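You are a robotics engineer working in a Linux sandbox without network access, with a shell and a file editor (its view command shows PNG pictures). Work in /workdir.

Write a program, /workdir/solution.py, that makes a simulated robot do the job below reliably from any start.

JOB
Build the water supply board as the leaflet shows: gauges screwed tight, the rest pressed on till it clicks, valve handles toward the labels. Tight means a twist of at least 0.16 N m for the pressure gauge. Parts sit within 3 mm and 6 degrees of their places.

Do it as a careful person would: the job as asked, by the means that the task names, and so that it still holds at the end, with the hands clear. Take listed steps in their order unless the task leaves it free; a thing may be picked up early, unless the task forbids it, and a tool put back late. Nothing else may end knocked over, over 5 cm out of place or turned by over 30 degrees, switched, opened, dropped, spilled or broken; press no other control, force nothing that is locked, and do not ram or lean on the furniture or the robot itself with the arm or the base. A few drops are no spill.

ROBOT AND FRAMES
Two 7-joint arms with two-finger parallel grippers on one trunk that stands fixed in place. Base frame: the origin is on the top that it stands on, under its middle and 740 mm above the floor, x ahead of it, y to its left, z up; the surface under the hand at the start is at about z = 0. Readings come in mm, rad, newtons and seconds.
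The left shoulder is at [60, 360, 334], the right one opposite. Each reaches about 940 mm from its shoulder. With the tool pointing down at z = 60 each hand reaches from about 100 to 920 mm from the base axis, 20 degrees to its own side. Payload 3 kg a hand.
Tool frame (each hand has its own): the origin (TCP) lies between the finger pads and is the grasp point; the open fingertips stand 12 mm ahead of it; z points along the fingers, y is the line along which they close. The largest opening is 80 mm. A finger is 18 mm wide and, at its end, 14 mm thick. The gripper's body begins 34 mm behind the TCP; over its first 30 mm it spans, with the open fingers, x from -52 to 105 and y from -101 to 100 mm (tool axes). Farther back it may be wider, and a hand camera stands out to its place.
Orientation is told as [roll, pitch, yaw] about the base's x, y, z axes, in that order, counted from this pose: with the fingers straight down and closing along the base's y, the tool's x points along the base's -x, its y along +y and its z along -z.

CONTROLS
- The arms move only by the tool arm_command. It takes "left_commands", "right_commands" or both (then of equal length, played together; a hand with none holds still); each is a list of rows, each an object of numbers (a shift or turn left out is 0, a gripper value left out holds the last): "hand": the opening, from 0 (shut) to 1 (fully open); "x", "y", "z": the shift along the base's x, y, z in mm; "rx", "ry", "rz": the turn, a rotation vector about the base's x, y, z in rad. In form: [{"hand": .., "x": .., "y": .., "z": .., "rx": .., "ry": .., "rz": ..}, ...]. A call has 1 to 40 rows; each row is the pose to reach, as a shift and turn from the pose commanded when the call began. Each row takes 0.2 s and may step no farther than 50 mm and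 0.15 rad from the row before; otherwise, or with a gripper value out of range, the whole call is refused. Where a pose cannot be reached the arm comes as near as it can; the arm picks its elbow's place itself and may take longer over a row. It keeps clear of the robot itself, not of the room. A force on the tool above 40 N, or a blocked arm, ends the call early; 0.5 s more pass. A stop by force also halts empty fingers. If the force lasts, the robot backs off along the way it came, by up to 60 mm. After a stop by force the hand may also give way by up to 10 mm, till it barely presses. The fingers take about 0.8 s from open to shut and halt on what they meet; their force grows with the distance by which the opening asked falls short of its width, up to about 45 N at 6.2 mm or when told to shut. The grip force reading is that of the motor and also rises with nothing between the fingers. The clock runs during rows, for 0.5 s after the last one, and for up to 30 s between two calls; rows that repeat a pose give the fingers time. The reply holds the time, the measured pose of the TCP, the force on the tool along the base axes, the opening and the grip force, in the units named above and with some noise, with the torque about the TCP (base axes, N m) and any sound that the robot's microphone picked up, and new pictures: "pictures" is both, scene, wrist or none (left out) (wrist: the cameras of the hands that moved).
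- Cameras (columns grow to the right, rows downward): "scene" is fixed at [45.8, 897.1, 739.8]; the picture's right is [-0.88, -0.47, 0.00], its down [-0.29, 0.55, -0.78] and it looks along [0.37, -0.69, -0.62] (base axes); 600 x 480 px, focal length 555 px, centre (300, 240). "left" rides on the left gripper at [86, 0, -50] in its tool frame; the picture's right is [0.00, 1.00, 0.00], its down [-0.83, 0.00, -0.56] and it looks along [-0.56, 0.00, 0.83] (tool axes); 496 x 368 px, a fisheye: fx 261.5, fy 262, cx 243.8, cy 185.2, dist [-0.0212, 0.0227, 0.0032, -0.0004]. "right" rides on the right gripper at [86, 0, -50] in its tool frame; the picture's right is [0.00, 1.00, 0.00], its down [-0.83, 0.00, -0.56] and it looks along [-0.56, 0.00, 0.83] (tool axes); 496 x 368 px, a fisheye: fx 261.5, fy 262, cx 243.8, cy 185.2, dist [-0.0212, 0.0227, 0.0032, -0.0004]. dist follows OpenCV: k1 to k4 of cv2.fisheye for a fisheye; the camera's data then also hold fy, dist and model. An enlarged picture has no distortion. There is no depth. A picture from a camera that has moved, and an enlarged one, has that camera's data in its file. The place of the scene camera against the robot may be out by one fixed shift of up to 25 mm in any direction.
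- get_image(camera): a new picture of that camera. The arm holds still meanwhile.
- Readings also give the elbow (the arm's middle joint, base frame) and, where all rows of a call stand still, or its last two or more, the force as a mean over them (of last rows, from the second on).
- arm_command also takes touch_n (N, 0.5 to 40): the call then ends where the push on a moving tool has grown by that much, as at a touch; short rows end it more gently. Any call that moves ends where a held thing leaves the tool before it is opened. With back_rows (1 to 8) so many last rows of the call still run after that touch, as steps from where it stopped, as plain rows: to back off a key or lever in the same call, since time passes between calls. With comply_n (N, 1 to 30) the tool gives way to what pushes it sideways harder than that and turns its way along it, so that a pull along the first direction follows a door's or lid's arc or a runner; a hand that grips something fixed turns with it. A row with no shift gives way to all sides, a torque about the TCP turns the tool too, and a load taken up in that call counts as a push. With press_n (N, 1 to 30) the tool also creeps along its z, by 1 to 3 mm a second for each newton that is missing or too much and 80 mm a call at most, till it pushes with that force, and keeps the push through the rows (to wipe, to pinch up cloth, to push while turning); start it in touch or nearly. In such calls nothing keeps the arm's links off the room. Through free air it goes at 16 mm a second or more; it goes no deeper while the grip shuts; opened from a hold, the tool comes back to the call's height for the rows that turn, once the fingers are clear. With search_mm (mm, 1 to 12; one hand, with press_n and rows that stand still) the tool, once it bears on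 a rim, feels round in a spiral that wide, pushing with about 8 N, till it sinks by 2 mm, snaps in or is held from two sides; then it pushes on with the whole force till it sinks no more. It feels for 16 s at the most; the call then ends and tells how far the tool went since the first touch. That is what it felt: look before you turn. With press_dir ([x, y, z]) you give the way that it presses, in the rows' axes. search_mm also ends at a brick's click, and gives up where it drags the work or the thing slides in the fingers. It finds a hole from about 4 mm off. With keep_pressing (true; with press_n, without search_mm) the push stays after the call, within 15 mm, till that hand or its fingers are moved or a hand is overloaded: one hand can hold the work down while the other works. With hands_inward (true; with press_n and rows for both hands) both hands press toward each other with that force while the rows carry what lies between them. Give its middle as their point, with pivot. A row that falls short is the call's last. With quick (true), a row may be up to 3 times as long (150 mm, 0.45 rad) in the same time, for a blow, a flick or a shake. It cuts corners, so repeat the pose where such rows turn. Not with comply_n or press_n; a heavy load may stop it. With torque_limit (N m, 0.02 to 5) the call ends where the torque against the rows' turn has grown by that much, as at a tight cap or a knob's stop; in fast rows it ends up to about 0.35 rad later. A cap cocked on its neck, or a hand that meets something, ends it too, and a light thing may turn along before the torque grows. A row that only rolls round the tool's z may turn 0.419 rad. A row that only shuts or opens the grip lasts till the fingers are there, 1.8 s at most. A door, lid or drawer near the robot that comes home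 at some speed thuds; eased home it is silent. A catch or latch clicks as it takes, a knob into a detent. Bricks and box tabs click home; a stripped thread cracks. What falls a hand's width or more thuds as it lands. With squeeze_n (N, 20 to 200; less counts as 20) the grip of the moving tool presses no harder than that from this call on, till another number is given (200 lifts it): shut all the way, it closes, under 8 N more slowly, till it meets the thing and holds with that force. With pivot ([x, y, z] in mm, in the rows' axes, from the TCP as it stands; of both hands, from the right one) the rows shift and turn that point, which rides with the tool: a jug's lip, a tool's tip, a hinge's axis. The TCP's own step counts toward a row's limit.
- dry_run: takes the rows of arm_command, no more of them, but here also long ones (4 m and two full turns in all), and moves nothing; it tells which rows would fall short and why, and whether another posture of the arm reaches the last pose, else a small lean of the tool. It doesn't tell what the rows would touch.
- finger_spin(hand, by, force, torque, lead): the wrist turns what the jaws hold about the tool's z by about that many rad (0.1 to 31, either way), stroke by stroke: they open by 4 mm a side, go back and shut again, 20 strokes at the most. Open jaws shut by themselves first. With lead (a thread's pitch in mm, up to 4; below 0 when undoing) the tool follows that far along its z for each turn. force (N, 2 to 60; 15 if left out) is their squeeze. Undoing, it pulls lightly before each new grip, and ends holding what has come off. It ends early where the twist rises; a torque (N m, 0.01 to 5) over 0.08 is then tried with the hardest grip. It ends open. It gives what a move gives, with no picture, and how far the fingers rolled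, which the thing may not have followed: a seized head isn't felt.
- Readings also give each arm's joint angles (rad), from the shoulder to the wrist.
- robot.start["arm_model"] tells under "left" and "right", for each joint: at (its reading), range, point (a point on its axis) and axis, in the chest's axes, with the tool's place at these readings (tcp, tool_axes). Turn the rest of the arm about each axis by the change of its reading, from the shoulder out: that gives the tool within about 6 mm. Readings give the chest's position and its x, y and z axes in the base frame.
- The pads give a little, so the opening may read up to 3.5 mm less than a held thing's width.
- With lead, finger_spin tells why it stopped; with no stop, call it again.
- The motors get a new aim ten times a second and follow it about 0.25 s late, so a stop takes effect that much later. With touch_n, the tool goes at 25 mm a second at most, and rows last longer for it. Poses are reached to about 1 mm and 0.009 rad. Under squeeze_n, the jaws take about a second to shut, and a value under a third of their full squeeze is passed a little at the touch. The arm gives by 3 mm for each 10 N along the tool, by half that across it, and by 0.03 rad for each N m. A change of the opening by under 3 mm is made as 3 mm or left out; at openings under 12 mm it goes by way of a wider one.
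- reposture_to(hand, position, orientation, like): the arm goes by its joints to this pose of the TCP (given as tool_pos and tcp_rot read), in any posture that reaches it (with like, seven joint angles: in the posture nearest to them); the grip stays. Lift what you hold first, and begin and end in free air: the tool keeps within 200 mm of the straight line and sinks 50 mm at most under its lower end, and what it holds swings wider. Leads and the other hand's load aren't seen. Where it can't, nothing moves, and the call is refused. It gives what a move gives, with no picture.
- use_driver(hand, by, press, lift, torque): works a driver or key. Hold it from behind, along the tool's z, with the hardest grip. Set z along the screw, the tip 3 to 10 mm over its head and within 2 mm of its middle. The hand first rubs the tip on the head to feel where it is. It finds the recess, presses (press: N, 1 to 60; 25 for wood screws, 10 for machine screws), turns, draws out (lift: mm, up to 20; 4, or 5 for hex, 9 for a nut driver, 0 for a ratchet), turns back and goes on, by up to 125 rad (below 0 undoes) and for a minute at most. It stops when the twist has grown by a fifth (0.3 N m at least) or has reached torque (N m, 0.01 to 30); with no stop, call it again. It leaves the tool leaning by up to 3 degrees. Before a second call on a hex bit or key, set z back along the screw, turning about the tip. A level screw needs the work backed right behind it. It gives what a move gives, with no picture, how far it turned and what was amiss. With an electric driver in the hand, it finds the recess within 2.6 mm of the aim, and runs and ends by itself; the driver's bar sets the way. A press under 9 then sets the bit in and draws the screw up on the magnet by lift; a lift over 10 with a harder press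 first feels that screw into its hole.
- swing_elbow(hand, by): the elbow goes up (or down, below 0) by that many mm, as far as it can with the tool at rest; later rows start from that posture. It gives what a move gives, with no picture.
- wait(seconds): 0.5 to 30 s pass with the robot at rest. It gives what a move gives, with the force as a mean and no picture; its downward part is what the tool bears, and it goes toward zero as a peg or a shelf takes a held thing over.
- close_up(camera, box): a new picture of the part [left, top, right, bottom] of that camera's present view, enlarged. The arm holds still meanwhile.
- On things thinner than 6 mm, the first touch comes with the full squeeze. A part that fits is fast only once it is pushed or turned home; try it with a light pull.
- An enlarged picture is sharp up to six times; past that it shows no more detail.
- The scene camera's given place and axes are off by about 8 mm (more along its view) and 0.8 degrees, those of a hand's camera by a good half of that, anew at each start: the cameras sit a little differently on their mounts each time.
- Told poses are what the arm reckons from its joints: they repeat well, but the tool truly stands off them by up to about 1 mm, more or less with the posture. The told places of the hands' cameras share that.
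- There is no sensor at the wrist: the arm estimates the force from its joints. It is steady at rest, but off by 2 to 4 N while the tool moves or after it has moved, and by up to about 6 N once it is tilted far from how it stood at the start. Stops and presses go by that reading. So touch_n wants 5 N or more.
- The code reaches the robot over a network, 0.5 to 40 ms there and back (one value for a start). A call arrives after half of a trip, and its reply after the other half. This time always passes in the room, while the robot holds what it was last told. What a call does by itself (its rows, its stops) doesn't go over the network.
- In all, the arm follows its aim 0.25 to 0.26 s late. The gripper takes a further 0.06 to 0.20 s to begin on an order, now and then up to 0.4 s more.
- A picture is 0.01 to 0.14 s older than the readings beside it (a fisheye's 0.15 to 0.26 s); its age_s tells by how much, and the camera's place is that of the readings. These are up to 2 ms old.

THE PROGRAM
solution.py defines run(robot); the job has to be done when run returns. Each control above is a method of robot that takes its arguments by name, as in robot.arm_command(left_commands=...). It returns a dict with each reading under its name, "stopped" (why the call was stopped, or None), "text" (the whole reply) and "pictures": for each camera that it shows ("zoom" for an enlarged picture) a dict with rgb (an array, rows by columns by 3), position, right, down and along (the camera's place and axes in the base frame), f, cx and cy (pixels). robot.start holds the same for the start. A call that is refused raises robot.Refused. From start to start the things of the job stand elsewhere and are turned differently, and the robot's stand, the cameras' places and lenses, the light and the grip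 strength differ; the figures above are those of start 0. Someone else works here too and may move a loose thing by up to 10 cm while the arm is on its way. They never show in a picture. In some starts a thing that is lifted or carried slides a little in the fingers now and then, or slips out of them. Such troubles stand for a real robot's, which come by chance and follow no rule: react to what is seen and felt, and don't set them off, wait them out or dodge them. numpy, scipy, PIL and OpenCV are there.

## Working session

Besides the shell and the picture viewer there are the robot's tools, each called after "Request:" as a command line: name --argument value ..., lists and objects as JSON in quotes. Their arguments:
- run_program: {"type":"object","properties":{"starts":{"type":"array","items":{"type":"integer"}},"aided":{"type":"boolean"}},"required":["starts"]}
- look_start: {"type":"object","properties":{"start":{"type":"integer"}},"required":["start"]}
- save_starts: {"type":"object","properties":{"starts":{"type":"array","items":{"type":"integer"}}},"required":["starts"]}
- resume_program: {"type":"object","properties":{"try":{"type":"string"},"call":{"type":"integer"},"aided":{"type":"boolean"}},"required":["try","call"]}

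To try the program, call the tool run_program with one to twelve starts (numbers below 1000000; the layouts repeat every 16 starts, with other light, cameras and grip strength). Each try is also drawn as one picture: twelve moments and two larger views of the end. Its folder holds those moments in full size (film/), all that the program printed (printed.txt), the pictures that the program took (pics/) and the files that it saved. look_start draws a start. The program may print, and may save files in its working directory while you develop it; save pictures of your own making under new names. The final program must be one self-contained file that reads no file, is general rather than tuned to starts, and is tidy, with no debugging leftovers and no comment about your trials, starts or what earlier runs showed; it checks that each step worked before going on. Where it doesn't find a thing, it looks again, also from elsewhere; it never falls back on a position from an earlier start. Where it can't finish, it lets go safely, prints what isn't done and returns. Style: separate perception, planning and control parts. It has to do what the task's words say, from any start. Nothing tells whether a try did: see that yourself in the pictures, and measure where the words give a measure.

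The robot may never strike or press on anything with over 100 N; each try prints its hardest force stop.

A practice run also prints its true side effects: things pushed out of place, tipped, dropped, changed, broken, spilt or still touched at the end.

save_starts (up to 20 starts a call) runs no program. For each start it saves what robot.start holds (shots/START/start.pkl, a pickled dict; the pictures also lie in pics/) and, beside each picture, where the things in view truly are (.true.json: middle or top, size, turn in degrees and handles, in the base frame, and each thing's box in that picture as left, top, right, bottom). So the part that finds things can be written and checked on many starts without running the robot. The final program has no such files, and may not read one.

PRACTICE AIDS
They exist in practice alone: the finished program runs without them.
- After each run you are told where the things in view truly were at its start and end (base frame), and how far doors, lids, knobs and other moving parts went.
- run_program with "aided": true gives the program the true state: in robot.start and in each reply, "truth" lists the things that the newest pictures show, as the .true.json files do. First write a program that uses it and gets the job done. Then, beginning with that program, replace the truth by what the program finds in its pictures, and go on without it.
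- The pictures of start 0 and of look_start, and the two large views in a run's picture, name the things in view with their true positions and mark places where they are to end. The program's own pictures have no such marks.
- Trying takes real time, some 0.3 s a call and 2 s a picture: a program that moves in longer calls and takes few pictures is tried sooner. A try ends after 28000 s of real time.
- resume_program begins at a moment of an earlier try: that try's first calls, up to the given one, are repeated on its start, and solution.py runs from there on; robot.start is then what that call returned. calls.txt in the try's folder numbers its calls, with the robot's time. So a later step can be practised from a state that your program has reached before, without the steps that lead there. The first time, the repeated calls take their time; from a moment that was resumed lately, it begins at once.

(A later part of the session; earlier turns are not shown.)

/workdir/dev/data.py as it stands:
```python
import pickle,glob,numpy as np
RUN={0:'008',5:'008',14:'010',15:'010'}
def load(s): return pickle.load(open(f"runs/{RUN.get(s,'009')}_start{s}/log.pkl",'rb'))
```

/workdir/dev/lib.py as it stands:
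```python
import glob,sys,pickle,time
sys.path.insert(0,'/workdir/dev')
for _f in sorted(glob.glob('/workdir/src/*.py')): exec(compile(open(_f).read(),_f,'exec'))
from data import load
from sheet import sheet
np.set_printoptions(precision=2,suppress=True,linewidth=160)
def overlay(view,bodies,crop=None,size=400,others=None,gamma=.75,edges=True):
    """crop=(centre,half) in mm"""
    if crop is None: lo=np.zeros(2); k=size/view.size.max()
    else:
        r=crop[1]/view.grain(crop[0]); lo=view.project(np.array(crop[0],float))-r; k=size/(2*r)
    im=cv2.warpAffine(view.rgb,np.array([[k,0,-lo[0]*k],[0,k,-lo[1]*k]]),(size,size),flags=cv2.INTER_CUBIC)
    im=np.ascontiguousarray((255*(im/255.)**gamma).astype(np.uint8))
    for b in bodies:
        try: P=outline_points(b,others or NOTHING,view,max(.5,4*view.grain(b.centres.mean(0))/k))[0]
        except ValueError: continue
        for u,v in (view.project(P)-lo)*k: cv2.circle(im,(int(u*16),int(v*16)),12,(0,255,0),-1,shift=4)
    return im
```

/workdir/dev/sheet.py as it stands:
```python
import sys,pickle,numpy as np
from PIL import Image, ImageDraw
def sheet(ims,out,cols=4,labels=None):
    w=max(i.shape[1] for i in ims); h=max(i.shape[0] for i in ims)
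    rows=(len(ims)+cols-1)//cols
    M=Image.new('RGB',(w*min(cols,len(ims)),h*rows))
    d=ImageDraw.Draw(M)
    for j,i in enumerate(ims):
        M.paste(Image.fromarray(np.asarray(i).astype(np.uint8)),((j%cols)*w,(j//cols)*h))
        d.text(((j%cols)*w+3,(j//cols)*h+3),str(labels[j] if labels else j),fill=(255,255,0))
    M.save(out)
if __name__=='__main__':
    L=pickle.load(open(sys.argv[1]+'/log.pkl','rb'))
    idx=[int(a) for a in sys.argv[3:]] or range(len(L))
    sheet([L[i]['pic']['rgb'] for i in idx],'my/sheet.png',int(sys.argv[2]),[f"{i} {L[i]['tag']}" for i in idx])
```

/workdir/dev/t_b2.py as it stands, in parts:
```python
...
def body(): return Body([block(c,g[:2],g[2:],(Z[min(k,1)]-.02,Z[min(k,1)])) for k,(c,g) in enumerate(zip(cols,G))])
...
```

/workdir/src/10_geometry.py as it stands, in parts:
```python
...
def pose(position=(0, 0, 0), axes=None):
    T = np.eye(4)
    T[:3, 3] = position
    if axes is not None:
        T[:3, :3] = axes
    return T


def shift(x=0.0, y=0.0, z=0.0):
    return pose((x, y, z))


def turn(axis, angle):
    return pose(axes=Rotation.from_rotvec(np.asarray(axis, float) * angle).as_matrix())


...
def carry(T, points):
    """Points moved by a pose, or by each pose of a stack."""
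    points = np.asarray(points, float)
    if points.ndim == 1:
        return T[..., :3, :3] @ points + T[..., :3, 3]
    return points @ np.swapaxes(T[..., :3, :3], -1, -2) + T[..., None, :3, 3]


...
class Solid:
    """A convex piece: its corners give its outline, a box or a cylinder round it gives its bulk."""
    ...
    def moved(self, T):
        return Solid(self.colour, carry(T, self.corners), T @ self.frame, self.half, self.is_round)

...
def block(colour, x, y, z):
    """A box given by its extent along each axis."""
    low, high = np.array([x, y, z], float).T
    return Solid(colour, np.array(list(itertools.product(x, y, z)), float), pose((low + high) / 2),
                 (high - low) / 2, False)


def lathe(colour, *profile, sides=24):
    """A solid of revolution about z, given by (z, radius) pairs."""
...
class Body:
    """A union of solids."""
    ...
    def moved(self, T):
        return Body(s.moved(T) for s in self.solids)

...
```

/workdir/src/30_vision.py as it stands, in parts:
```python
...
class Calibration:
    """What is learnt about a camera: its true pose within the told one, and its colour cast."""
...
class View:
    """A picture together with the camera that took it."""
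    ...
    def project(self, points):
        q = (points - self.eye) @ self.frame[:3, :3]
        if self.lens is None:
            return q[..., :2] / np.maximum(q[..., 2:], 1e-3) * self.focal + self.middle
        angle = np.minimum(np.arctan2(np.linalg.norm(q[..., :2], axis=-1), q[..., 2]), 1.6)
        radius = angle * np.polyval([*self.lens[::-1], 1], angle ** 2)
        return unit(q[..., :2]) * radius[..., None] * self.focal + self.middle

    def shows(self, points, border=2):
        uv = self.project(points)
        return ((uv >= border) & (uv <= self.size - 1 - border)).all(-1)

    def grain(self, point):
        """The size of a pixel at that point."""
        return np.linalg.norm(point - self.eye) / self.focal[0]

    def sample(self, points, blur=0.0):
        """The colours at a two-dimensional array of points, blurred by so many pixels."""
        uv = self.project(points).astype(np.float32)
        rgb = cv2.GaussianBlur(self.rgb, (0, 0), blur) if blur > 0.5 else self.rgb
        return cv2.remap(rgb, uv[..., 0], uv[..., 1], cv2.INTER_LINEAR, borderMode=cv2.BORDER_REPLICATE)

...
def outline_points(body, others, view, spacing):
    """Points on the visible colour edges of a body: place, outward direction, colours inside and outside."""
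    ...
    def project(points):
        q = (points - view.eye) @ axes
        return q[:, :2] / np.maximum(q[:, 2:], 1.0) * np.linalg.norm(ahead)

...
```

View /workdir/my/o.png

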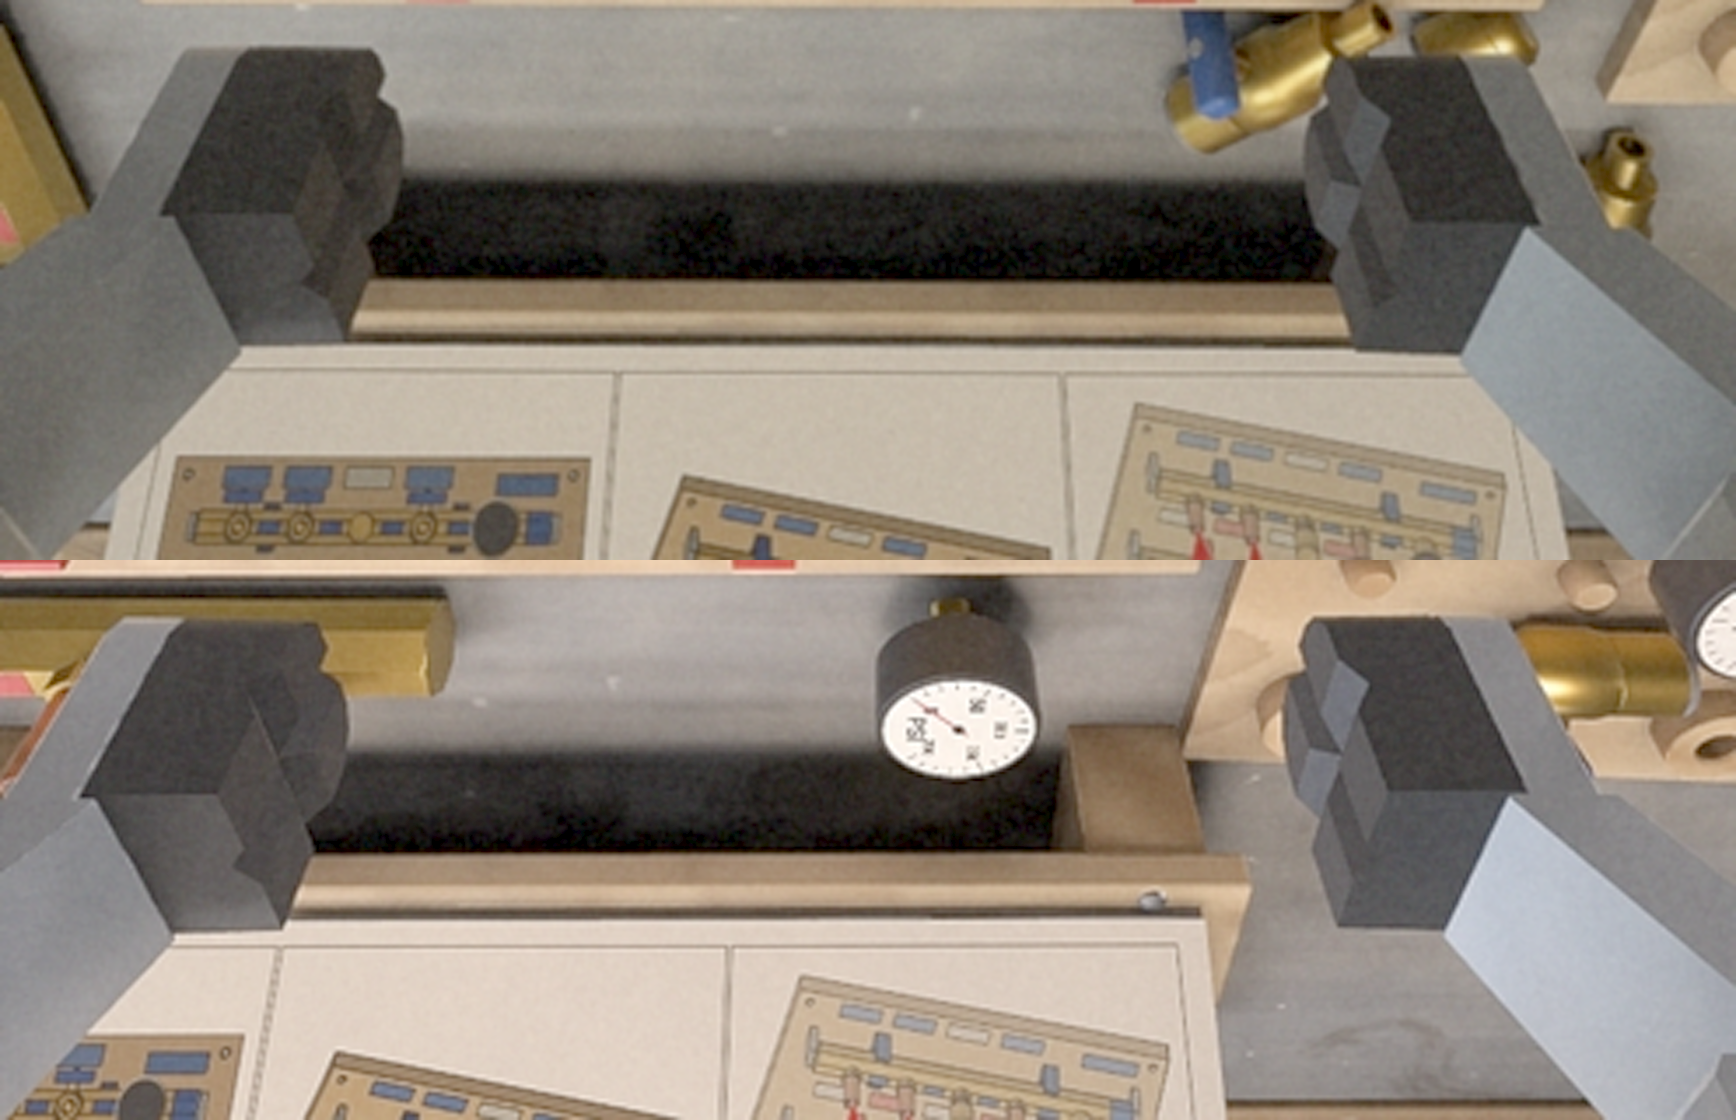

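```bash
cd /workdir; cat > dev/t_b4.py <<'E'
exec(open('/workdir/dev/lib.py').read())
import json
C=pickle.load(open('my/cal.pkl','rb'))
for s in range(16):
    T=json.load(open(glob.glob(f'shots/{s}/pics/*scene.true.json')[0]))
    T=T if isinstance(T,list) else T.get('things',T)
    b=C[s][0][:3,3].round(0)*[1,1,0]
    print(s,b[:2],[(t['name'][:4],(np.array(t['centre'])-b).round(0).tolist(),t['size'] if s==0 else '',t['yaw']) for t in T if any(k in t['name'] for k in('leaf','peg','panel'))])
ims=[]
for s in (7,12):
    L=load(s); B,cc=C[s]; cal={h:Calibration(*cc[h]) for h in cc}
    V=[View(e['pic'],cal[e['cam']]) for e in L if e['tag']=='survey']
    ims+=[v.rgb for v in V]
sheet(ims[:12],'my/o.png',4)
E
python dev/t_b4.py
```

```text
0 [331.  -4.] [('leaf', [308.0, 0.0, 193.0], [420.0, 193.0, 265.0], -91.0), ('fitt', [34.0, 344.0, 10.0], [200.0, 266.0, 20.0], -90.0), ('leaf', [660.0, -221.0, 233.0], [420.0, 193.0, 265.0], 90.0), ('pane', [660.0, 219.0, 233.0], [420.0, 193.0, 265.0], 90.0)]
1 [ 330. -103.] [('leaf', [305.0, 10.0, 193.0], '', -91.0), ('fitt', [35.0, 343.0, 10.0], '', -90.0)]
2 [ 280. -154.] [('leaf', [309.0, -1.0, 193.0], '', -90.0), ('pane', [661.0, 219.0, 233.0], '', 90.0)]
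3 [ 330. -104.] [('leaf', [309.0, -1.0, 193.0], '', -90.0), ('fitt', [91.0, 323.0, 10.0], '', -94.0)]
4 [ 331. -104.] [('leaf', [306.0, 12.0, 193.0], '', -92.0), ('fitt', [21.0, 338.0, 10.0], '', -91.0), ('pane', [660.0, 219.0, 233.0], '', 90.0)]
5 [331.  94.] [('leaf', [313.0, 9.0, 193.0], '', -90.0), ('fitt', [3.0, 317.0, 10.0], '', -89.0)]
6 [ 331. -104.] [('leaf', [308.0, -1.0, 193.0], '', -90.0), ('fitt', [34.0, 344.0, 10.0], '', -90.0), ('leaf', [660.0, -221.0, 233.0], '', 90.0)]
7 [331.  -5.] [('leaf', [308.0, 0.0, 193.0], '', -90.0), ('fitt', [34.0, 345.0, 10.0], '', -90.0), ('leaf', [660.0, -220.0, 233.0], '', 90.0)]
8 [331.  44.] [('leaf', [308.0, 1.0, 193.0], '', -90.0), ('fitt', [36.0, 334.0, 10.0], '', -90.0)]
9 [ 331. -103.] [('leaf', [308.0, -2.0, 193.0], '', -90.0), ('fitt', [15.0, 328.0, 10.0], '', -92.0), ('leaf', [660.0, -222.0, 233.0], '', 90.0)]
10 [ 283. -154.] [('leaf', [308.0, -12.0, 193.0], '', -91.0), ('fitt', [32.0, 344.0, 10.0], '', -90.0)]
11 [330.  -5.] [('leaf', [309.0, 0.0, 193.0], '', -90.0), ('fitt', [35.0, 345.0, 10.0], '', -90.0)]
12 [331.  94.] [('leaf', [308.0, 1.0, 193.0], '', -90.0), ('fitt', [34.0, 346.0, 10.0], '', -90.0)]Traceback (most recent call last):
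  File "/workdir/dev/t_b4.py", line 5, in <module>
    T=json.load(open(glob.glob(f'shots/{s}/pics/*scene.true.json')[0]))
                     ~~~~~~~~~~~~~~~~~~~~~~~~~~~~~~~~~~~~~~~~~~~~~^^^
IndexError: list index out of range
```

View /workdir/my/o.png

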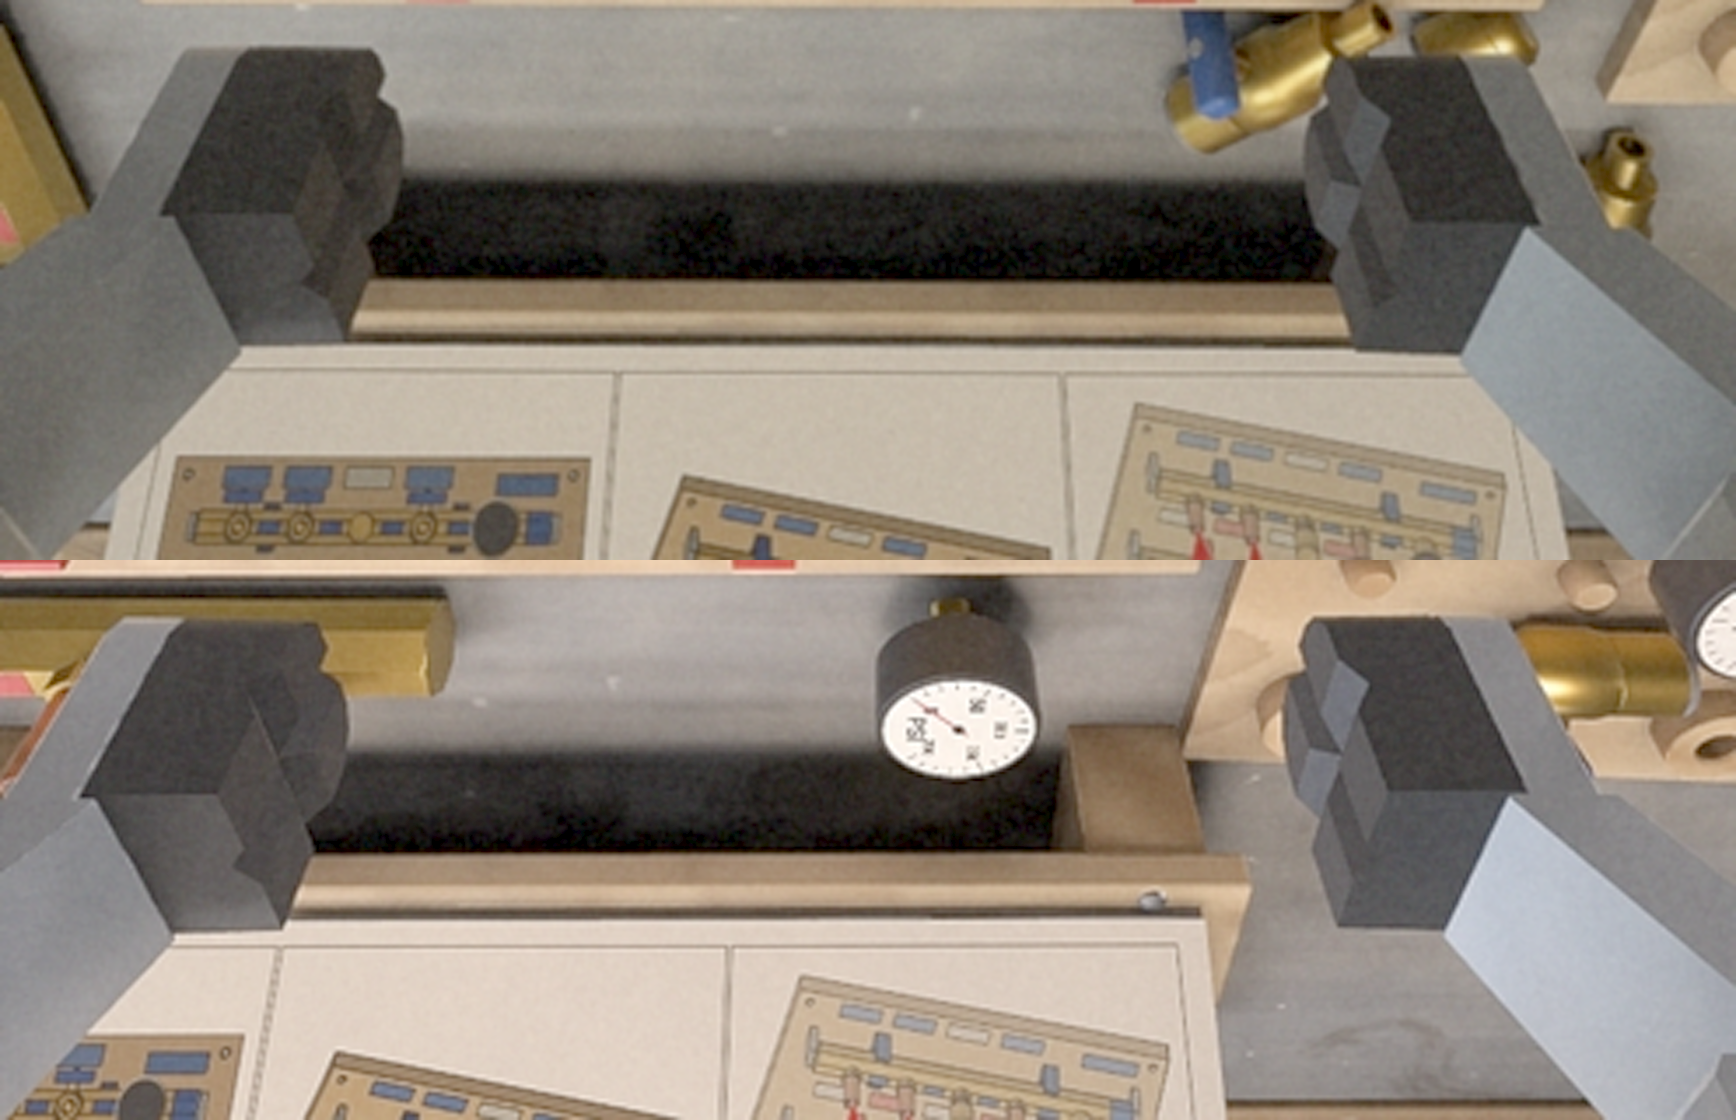

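```bash
cd /workdir; cat > dev/t_b4.py <<'E'
exec(open('/workdir/dev/lib.py').read())
L=load(7); sheet([e['pic']['rgb'] for e in L if e['tag']=='survey'],'my/o.png',4)
E
python dev/t_b4.py
```

```text
(no output)
```

View /workdir/my/o.png

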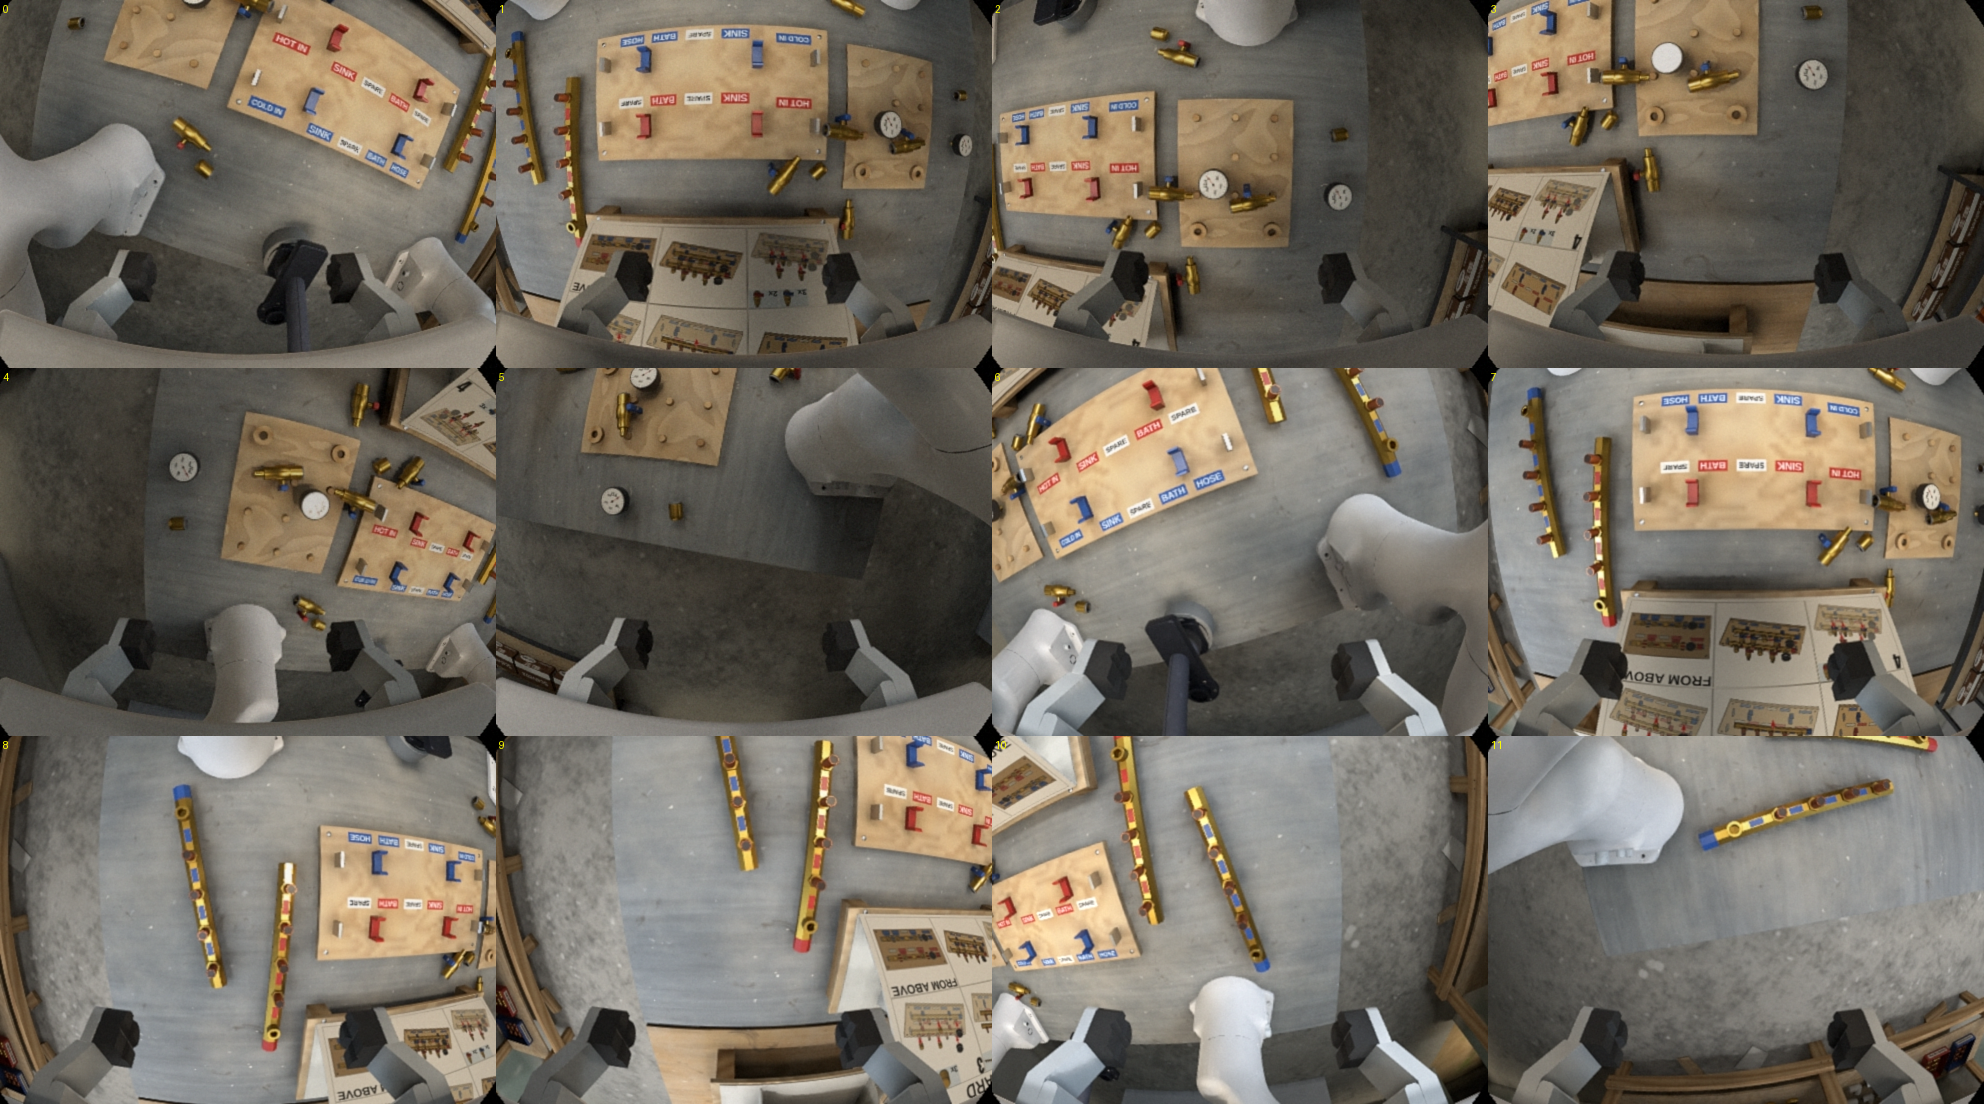

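```bash
cd /workdir; cat > dev/t_b5.py <<'E'
exec(open('/workdir/dev/lib.py').read())
C=pickle.load(open('my/cal.pkl','rb'))
L=load(7); B,cc=C[7]; cal={h:Calibration(*cc[h]) for h in cc}
V=[View(e['pic'],cal[e['cam']]) for e in L if e['tag']=='survey']
def wire(view,body,crop,size=620):
    im=overlay(view,[],crop,size); r=crop[1]/view.grain(crop[0]); lo=view.project(np.array(crop[0],float))-r; k=size/(2*r)
    for s in body.solids:
        try: P=outline_points(Body([Solid('x',s.corners,s.frame,s.half,s.is_round)]),NOTHING,view,3)[0]
        except ValueError: continue
        for u,v in (view.project(P)-lo)*k: cv2.circle(im,(int(u*16),int(v*16)),14,(0,255,0),-1,shift=4)
    return im
T=shift(639,-5,0)
panel=block('paper',(-2,2),(-210,210),(0,297)).moved(shift(-86,0,60)@turn(EY,27*DEG))
stand=Body([block('wood',(-96.5,96.5),(-210,210),(40,60)),panel]).moved(T)
mast=Body([lathe('b',(0,40),(10,40)),lathe('b',(0,16),(300,16))])
ims=[wire(V[i],stand,(np.array(c,float),h)) for i,c,h in((1,(580,0,100),300),(3,(620,180,100),170),(9,(620,-200,100),170),(4,(600,180,100),170))]+[wire(V[i],mast,(np.array((0,0,100.)),130)) for i in (0,6)]
sheet(ims,'my/o.png',3)
E
python dev/t_b5.py
```

```text
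(no output)
```

View /workdir/my/o.png

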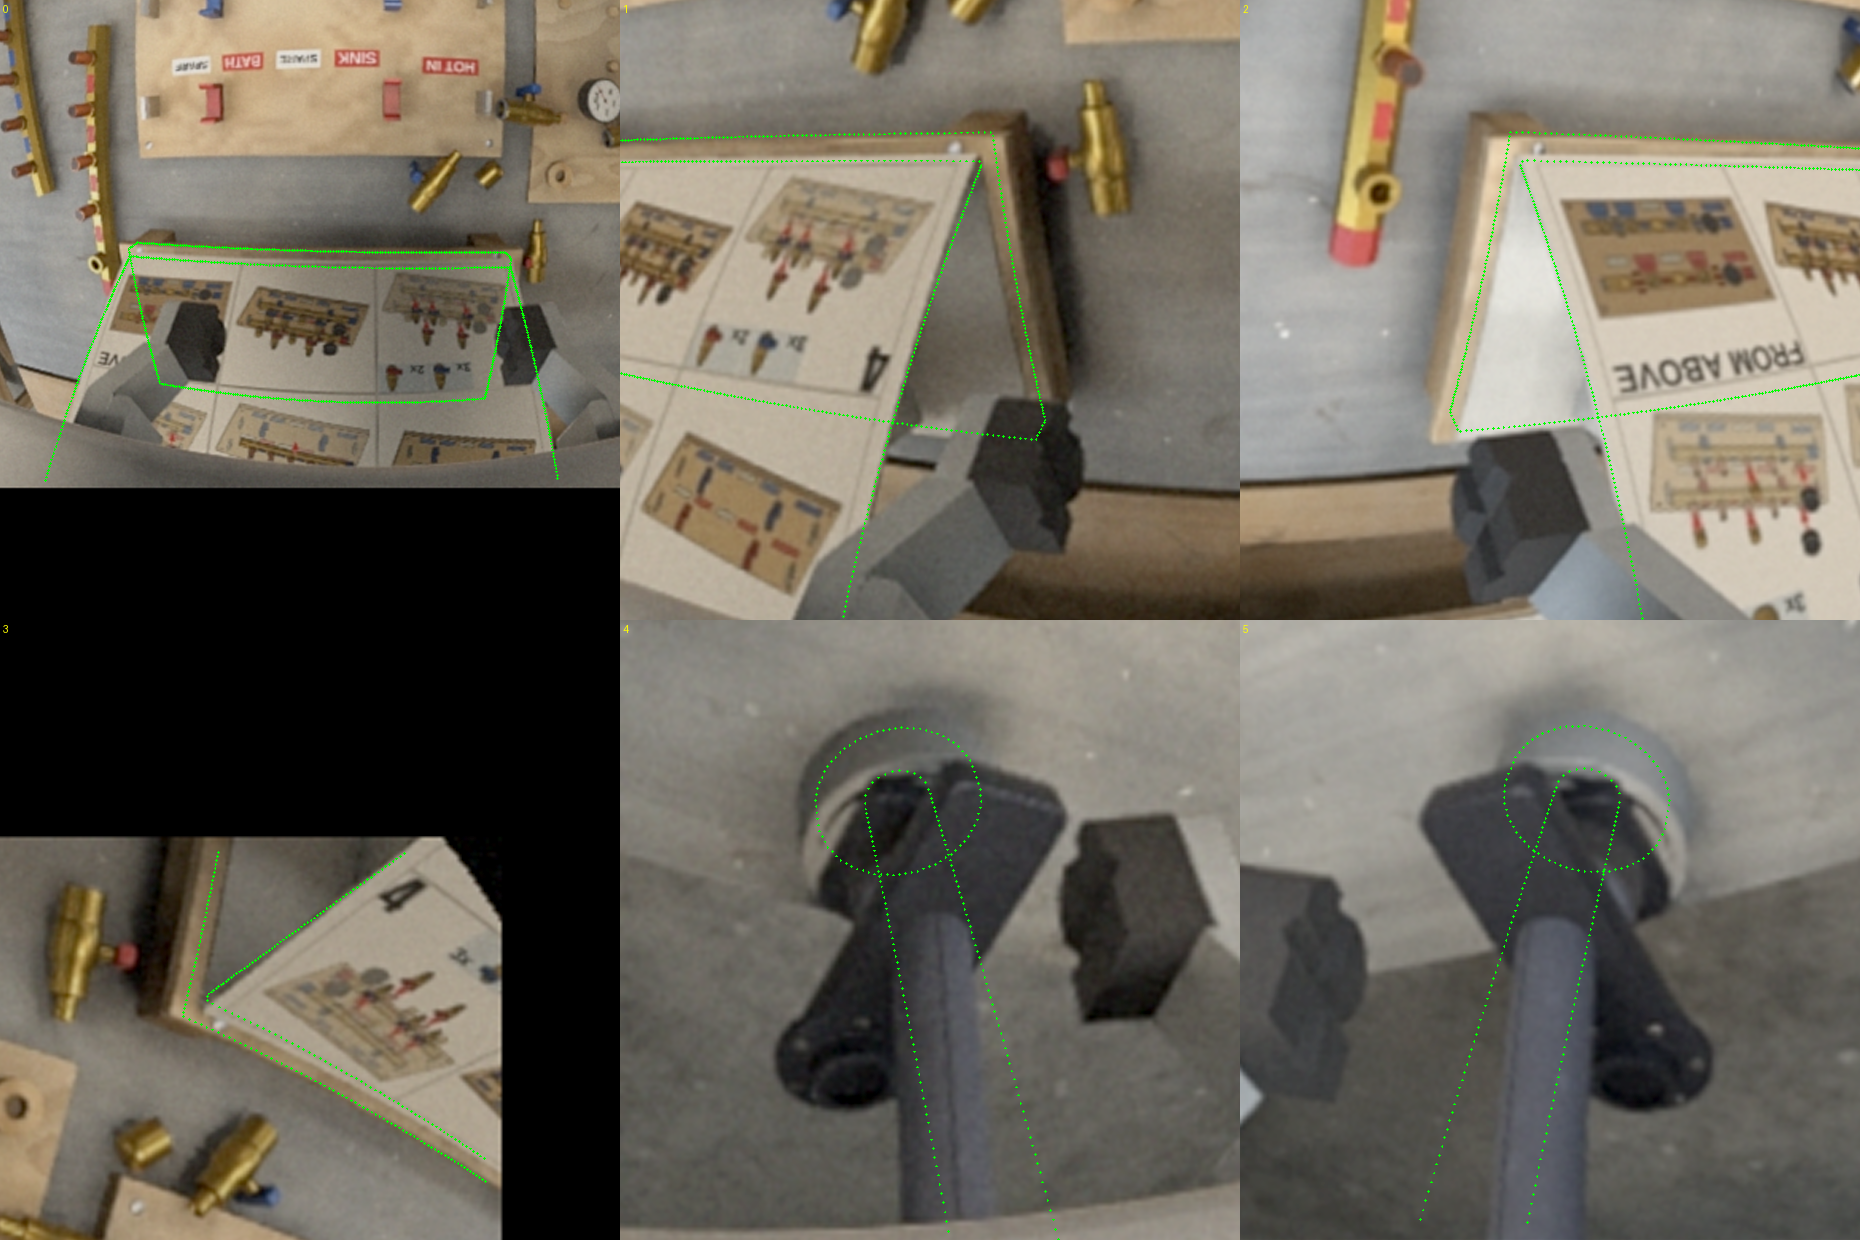

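```bash
cd /workdir; cat > dev/t_b6.py <<'E'
exec(open('/workdir/dev/lib.py').read())
C=pickle.load(open('my/cal.pkl','rb'))
ims=[];yaws=[]
for s in range(16):
    L=load(s); B,cc=C[s]; cal={h:Calibration(*cc[h]) for h in cc}
    t=[t for e in L for t in e['truth'] or [] if 'peg' in t['name']]
    if not t: print(s,'none'); continue
    t=t[0]; yaws.append((s,t['yaw'],(np.array(t['centre'])-B[:3,3]).round()[:2].tolist()))
    T=pose(t['centre'])@turn(UP,(t['yaw']+90)*DEG)
    g=np.stack(np.meshgrid(np.arange(-150,150,.4),np.arange(-120,120,.4)),-1); P=carry(T,np.concatenate([g,np.full(g.shape[:2]+(1,),11.)],-1))
    for e in L:
        if e['tag']=='survey' and e['cam']=='left':
            v=View(e['pic'],cal['left'])
            if v.shows(P[::50,::50],20).all() and v.project(P[::50,::50])[...,1].max()<255 and np.linalg.norm((v.eye-T[:3,3])[:2])<200: ims.append(v.sample(P)/np.exp(v.level)*90)
print(yaws,len(ims))
im=np.clip(np.median(ims,0),0,255).astype(np.uint8); im=cv2.resize(im,None,fx=2,fy=2)
for x in range(-140,150,20): cv2.line(im,((x+150)*5,0),((x+150)*5,12),(0,255,0)); cv2.putText(im,str(x),((x+150)*5,26),0,.45,(0,255,0))
for y in range(-100,120,20): cv2.line(im,(0,(y+120)*5),(12,(y+120)*5),(0,255,0)); cv2.putText(im,str(y),(14,(y+120)*5),0,.45,(0,255,0))
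cv2.imwrite('my/o.png',im[...,::-1])
E
python dev/t_b6.py
```

```text
13 none
[(0, -90.0, [34.0, 344.0]), (1, -90.0, [35.0, 343.0]), (2, -90.0, [35.0, 344.0]), (3, -94.0, [91.0, 323.0]), (4, -91.0, [21.0, 338.0]), (5, -89.0, [3.0, 317.0]), (6, -90.0, [34.0, 344.0]), (7, -90.0, [34.0, 345.0]), (8, -90.0, [36.0, 334.0]), (9, -92.0, [15.0, 328.0]), (10, -90.0, [32.0, 344.0]), (11, -90.0, [35.0, 345.0]), (12, -90.0, [34.0, 346.0]), (14, -90.0, [34.0, 343.0]), (15, -90.0, [34.0, 345.0])] 25
```

View /workdir/my/o.png

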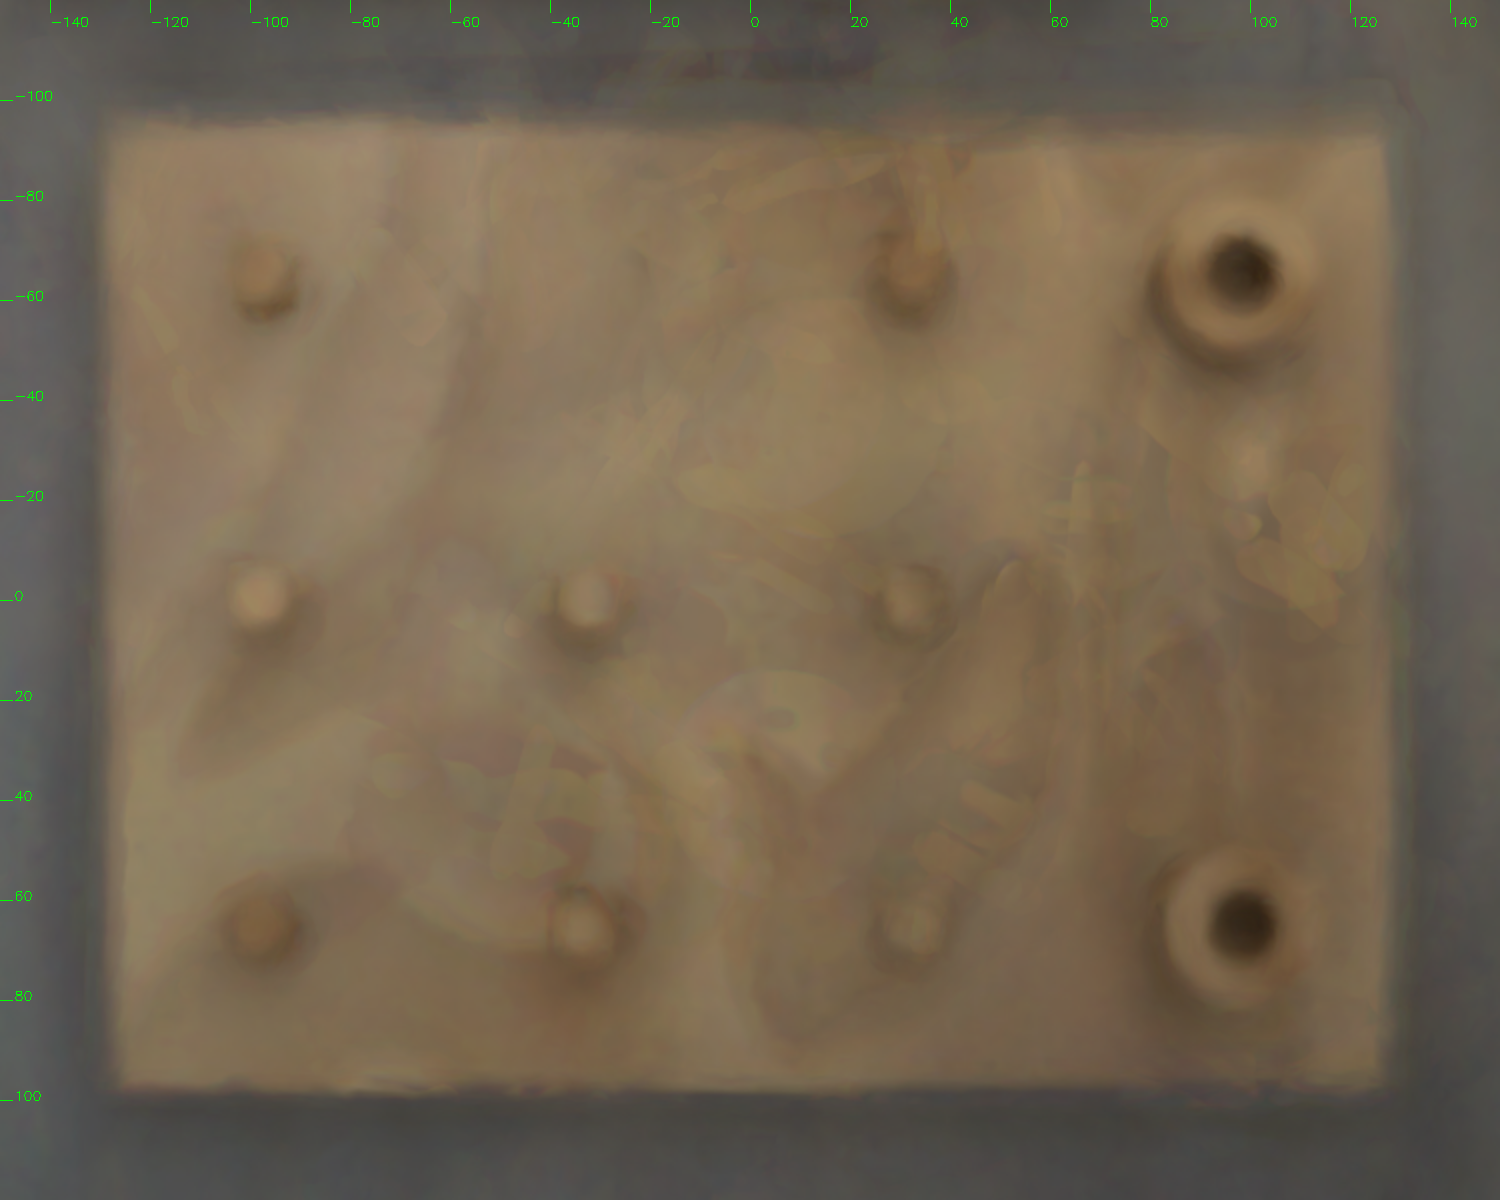

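```bash
cd /workdir; cat > dev/t_b7.py <<'E'
exec(open('/workdir/dev/lib.py').read())
L=pickle.load(open('runs/006_start7/log.pkl','rb'))
ims=[L[i]['pic']['rgb'] for i in (3,5,7)]
for s in (0,5,9):
    Z=[e for e in load(s) if 'valve' in e['tag']]
    Z.sort(key=lambda e:-e['pic']['rgb'].mean())
    ims+=[e['pic']['rgb'][70:-70,70:-70] for e in Z[:3]]
sheet([(255*(cv2.resize(i,(480,480),interpolation=cv2.INTER_CUBIC)/255.)**.75) for i in ims],'my/o.png',4)
E
python dev/t_b7.py
```

```text
(no output)
```

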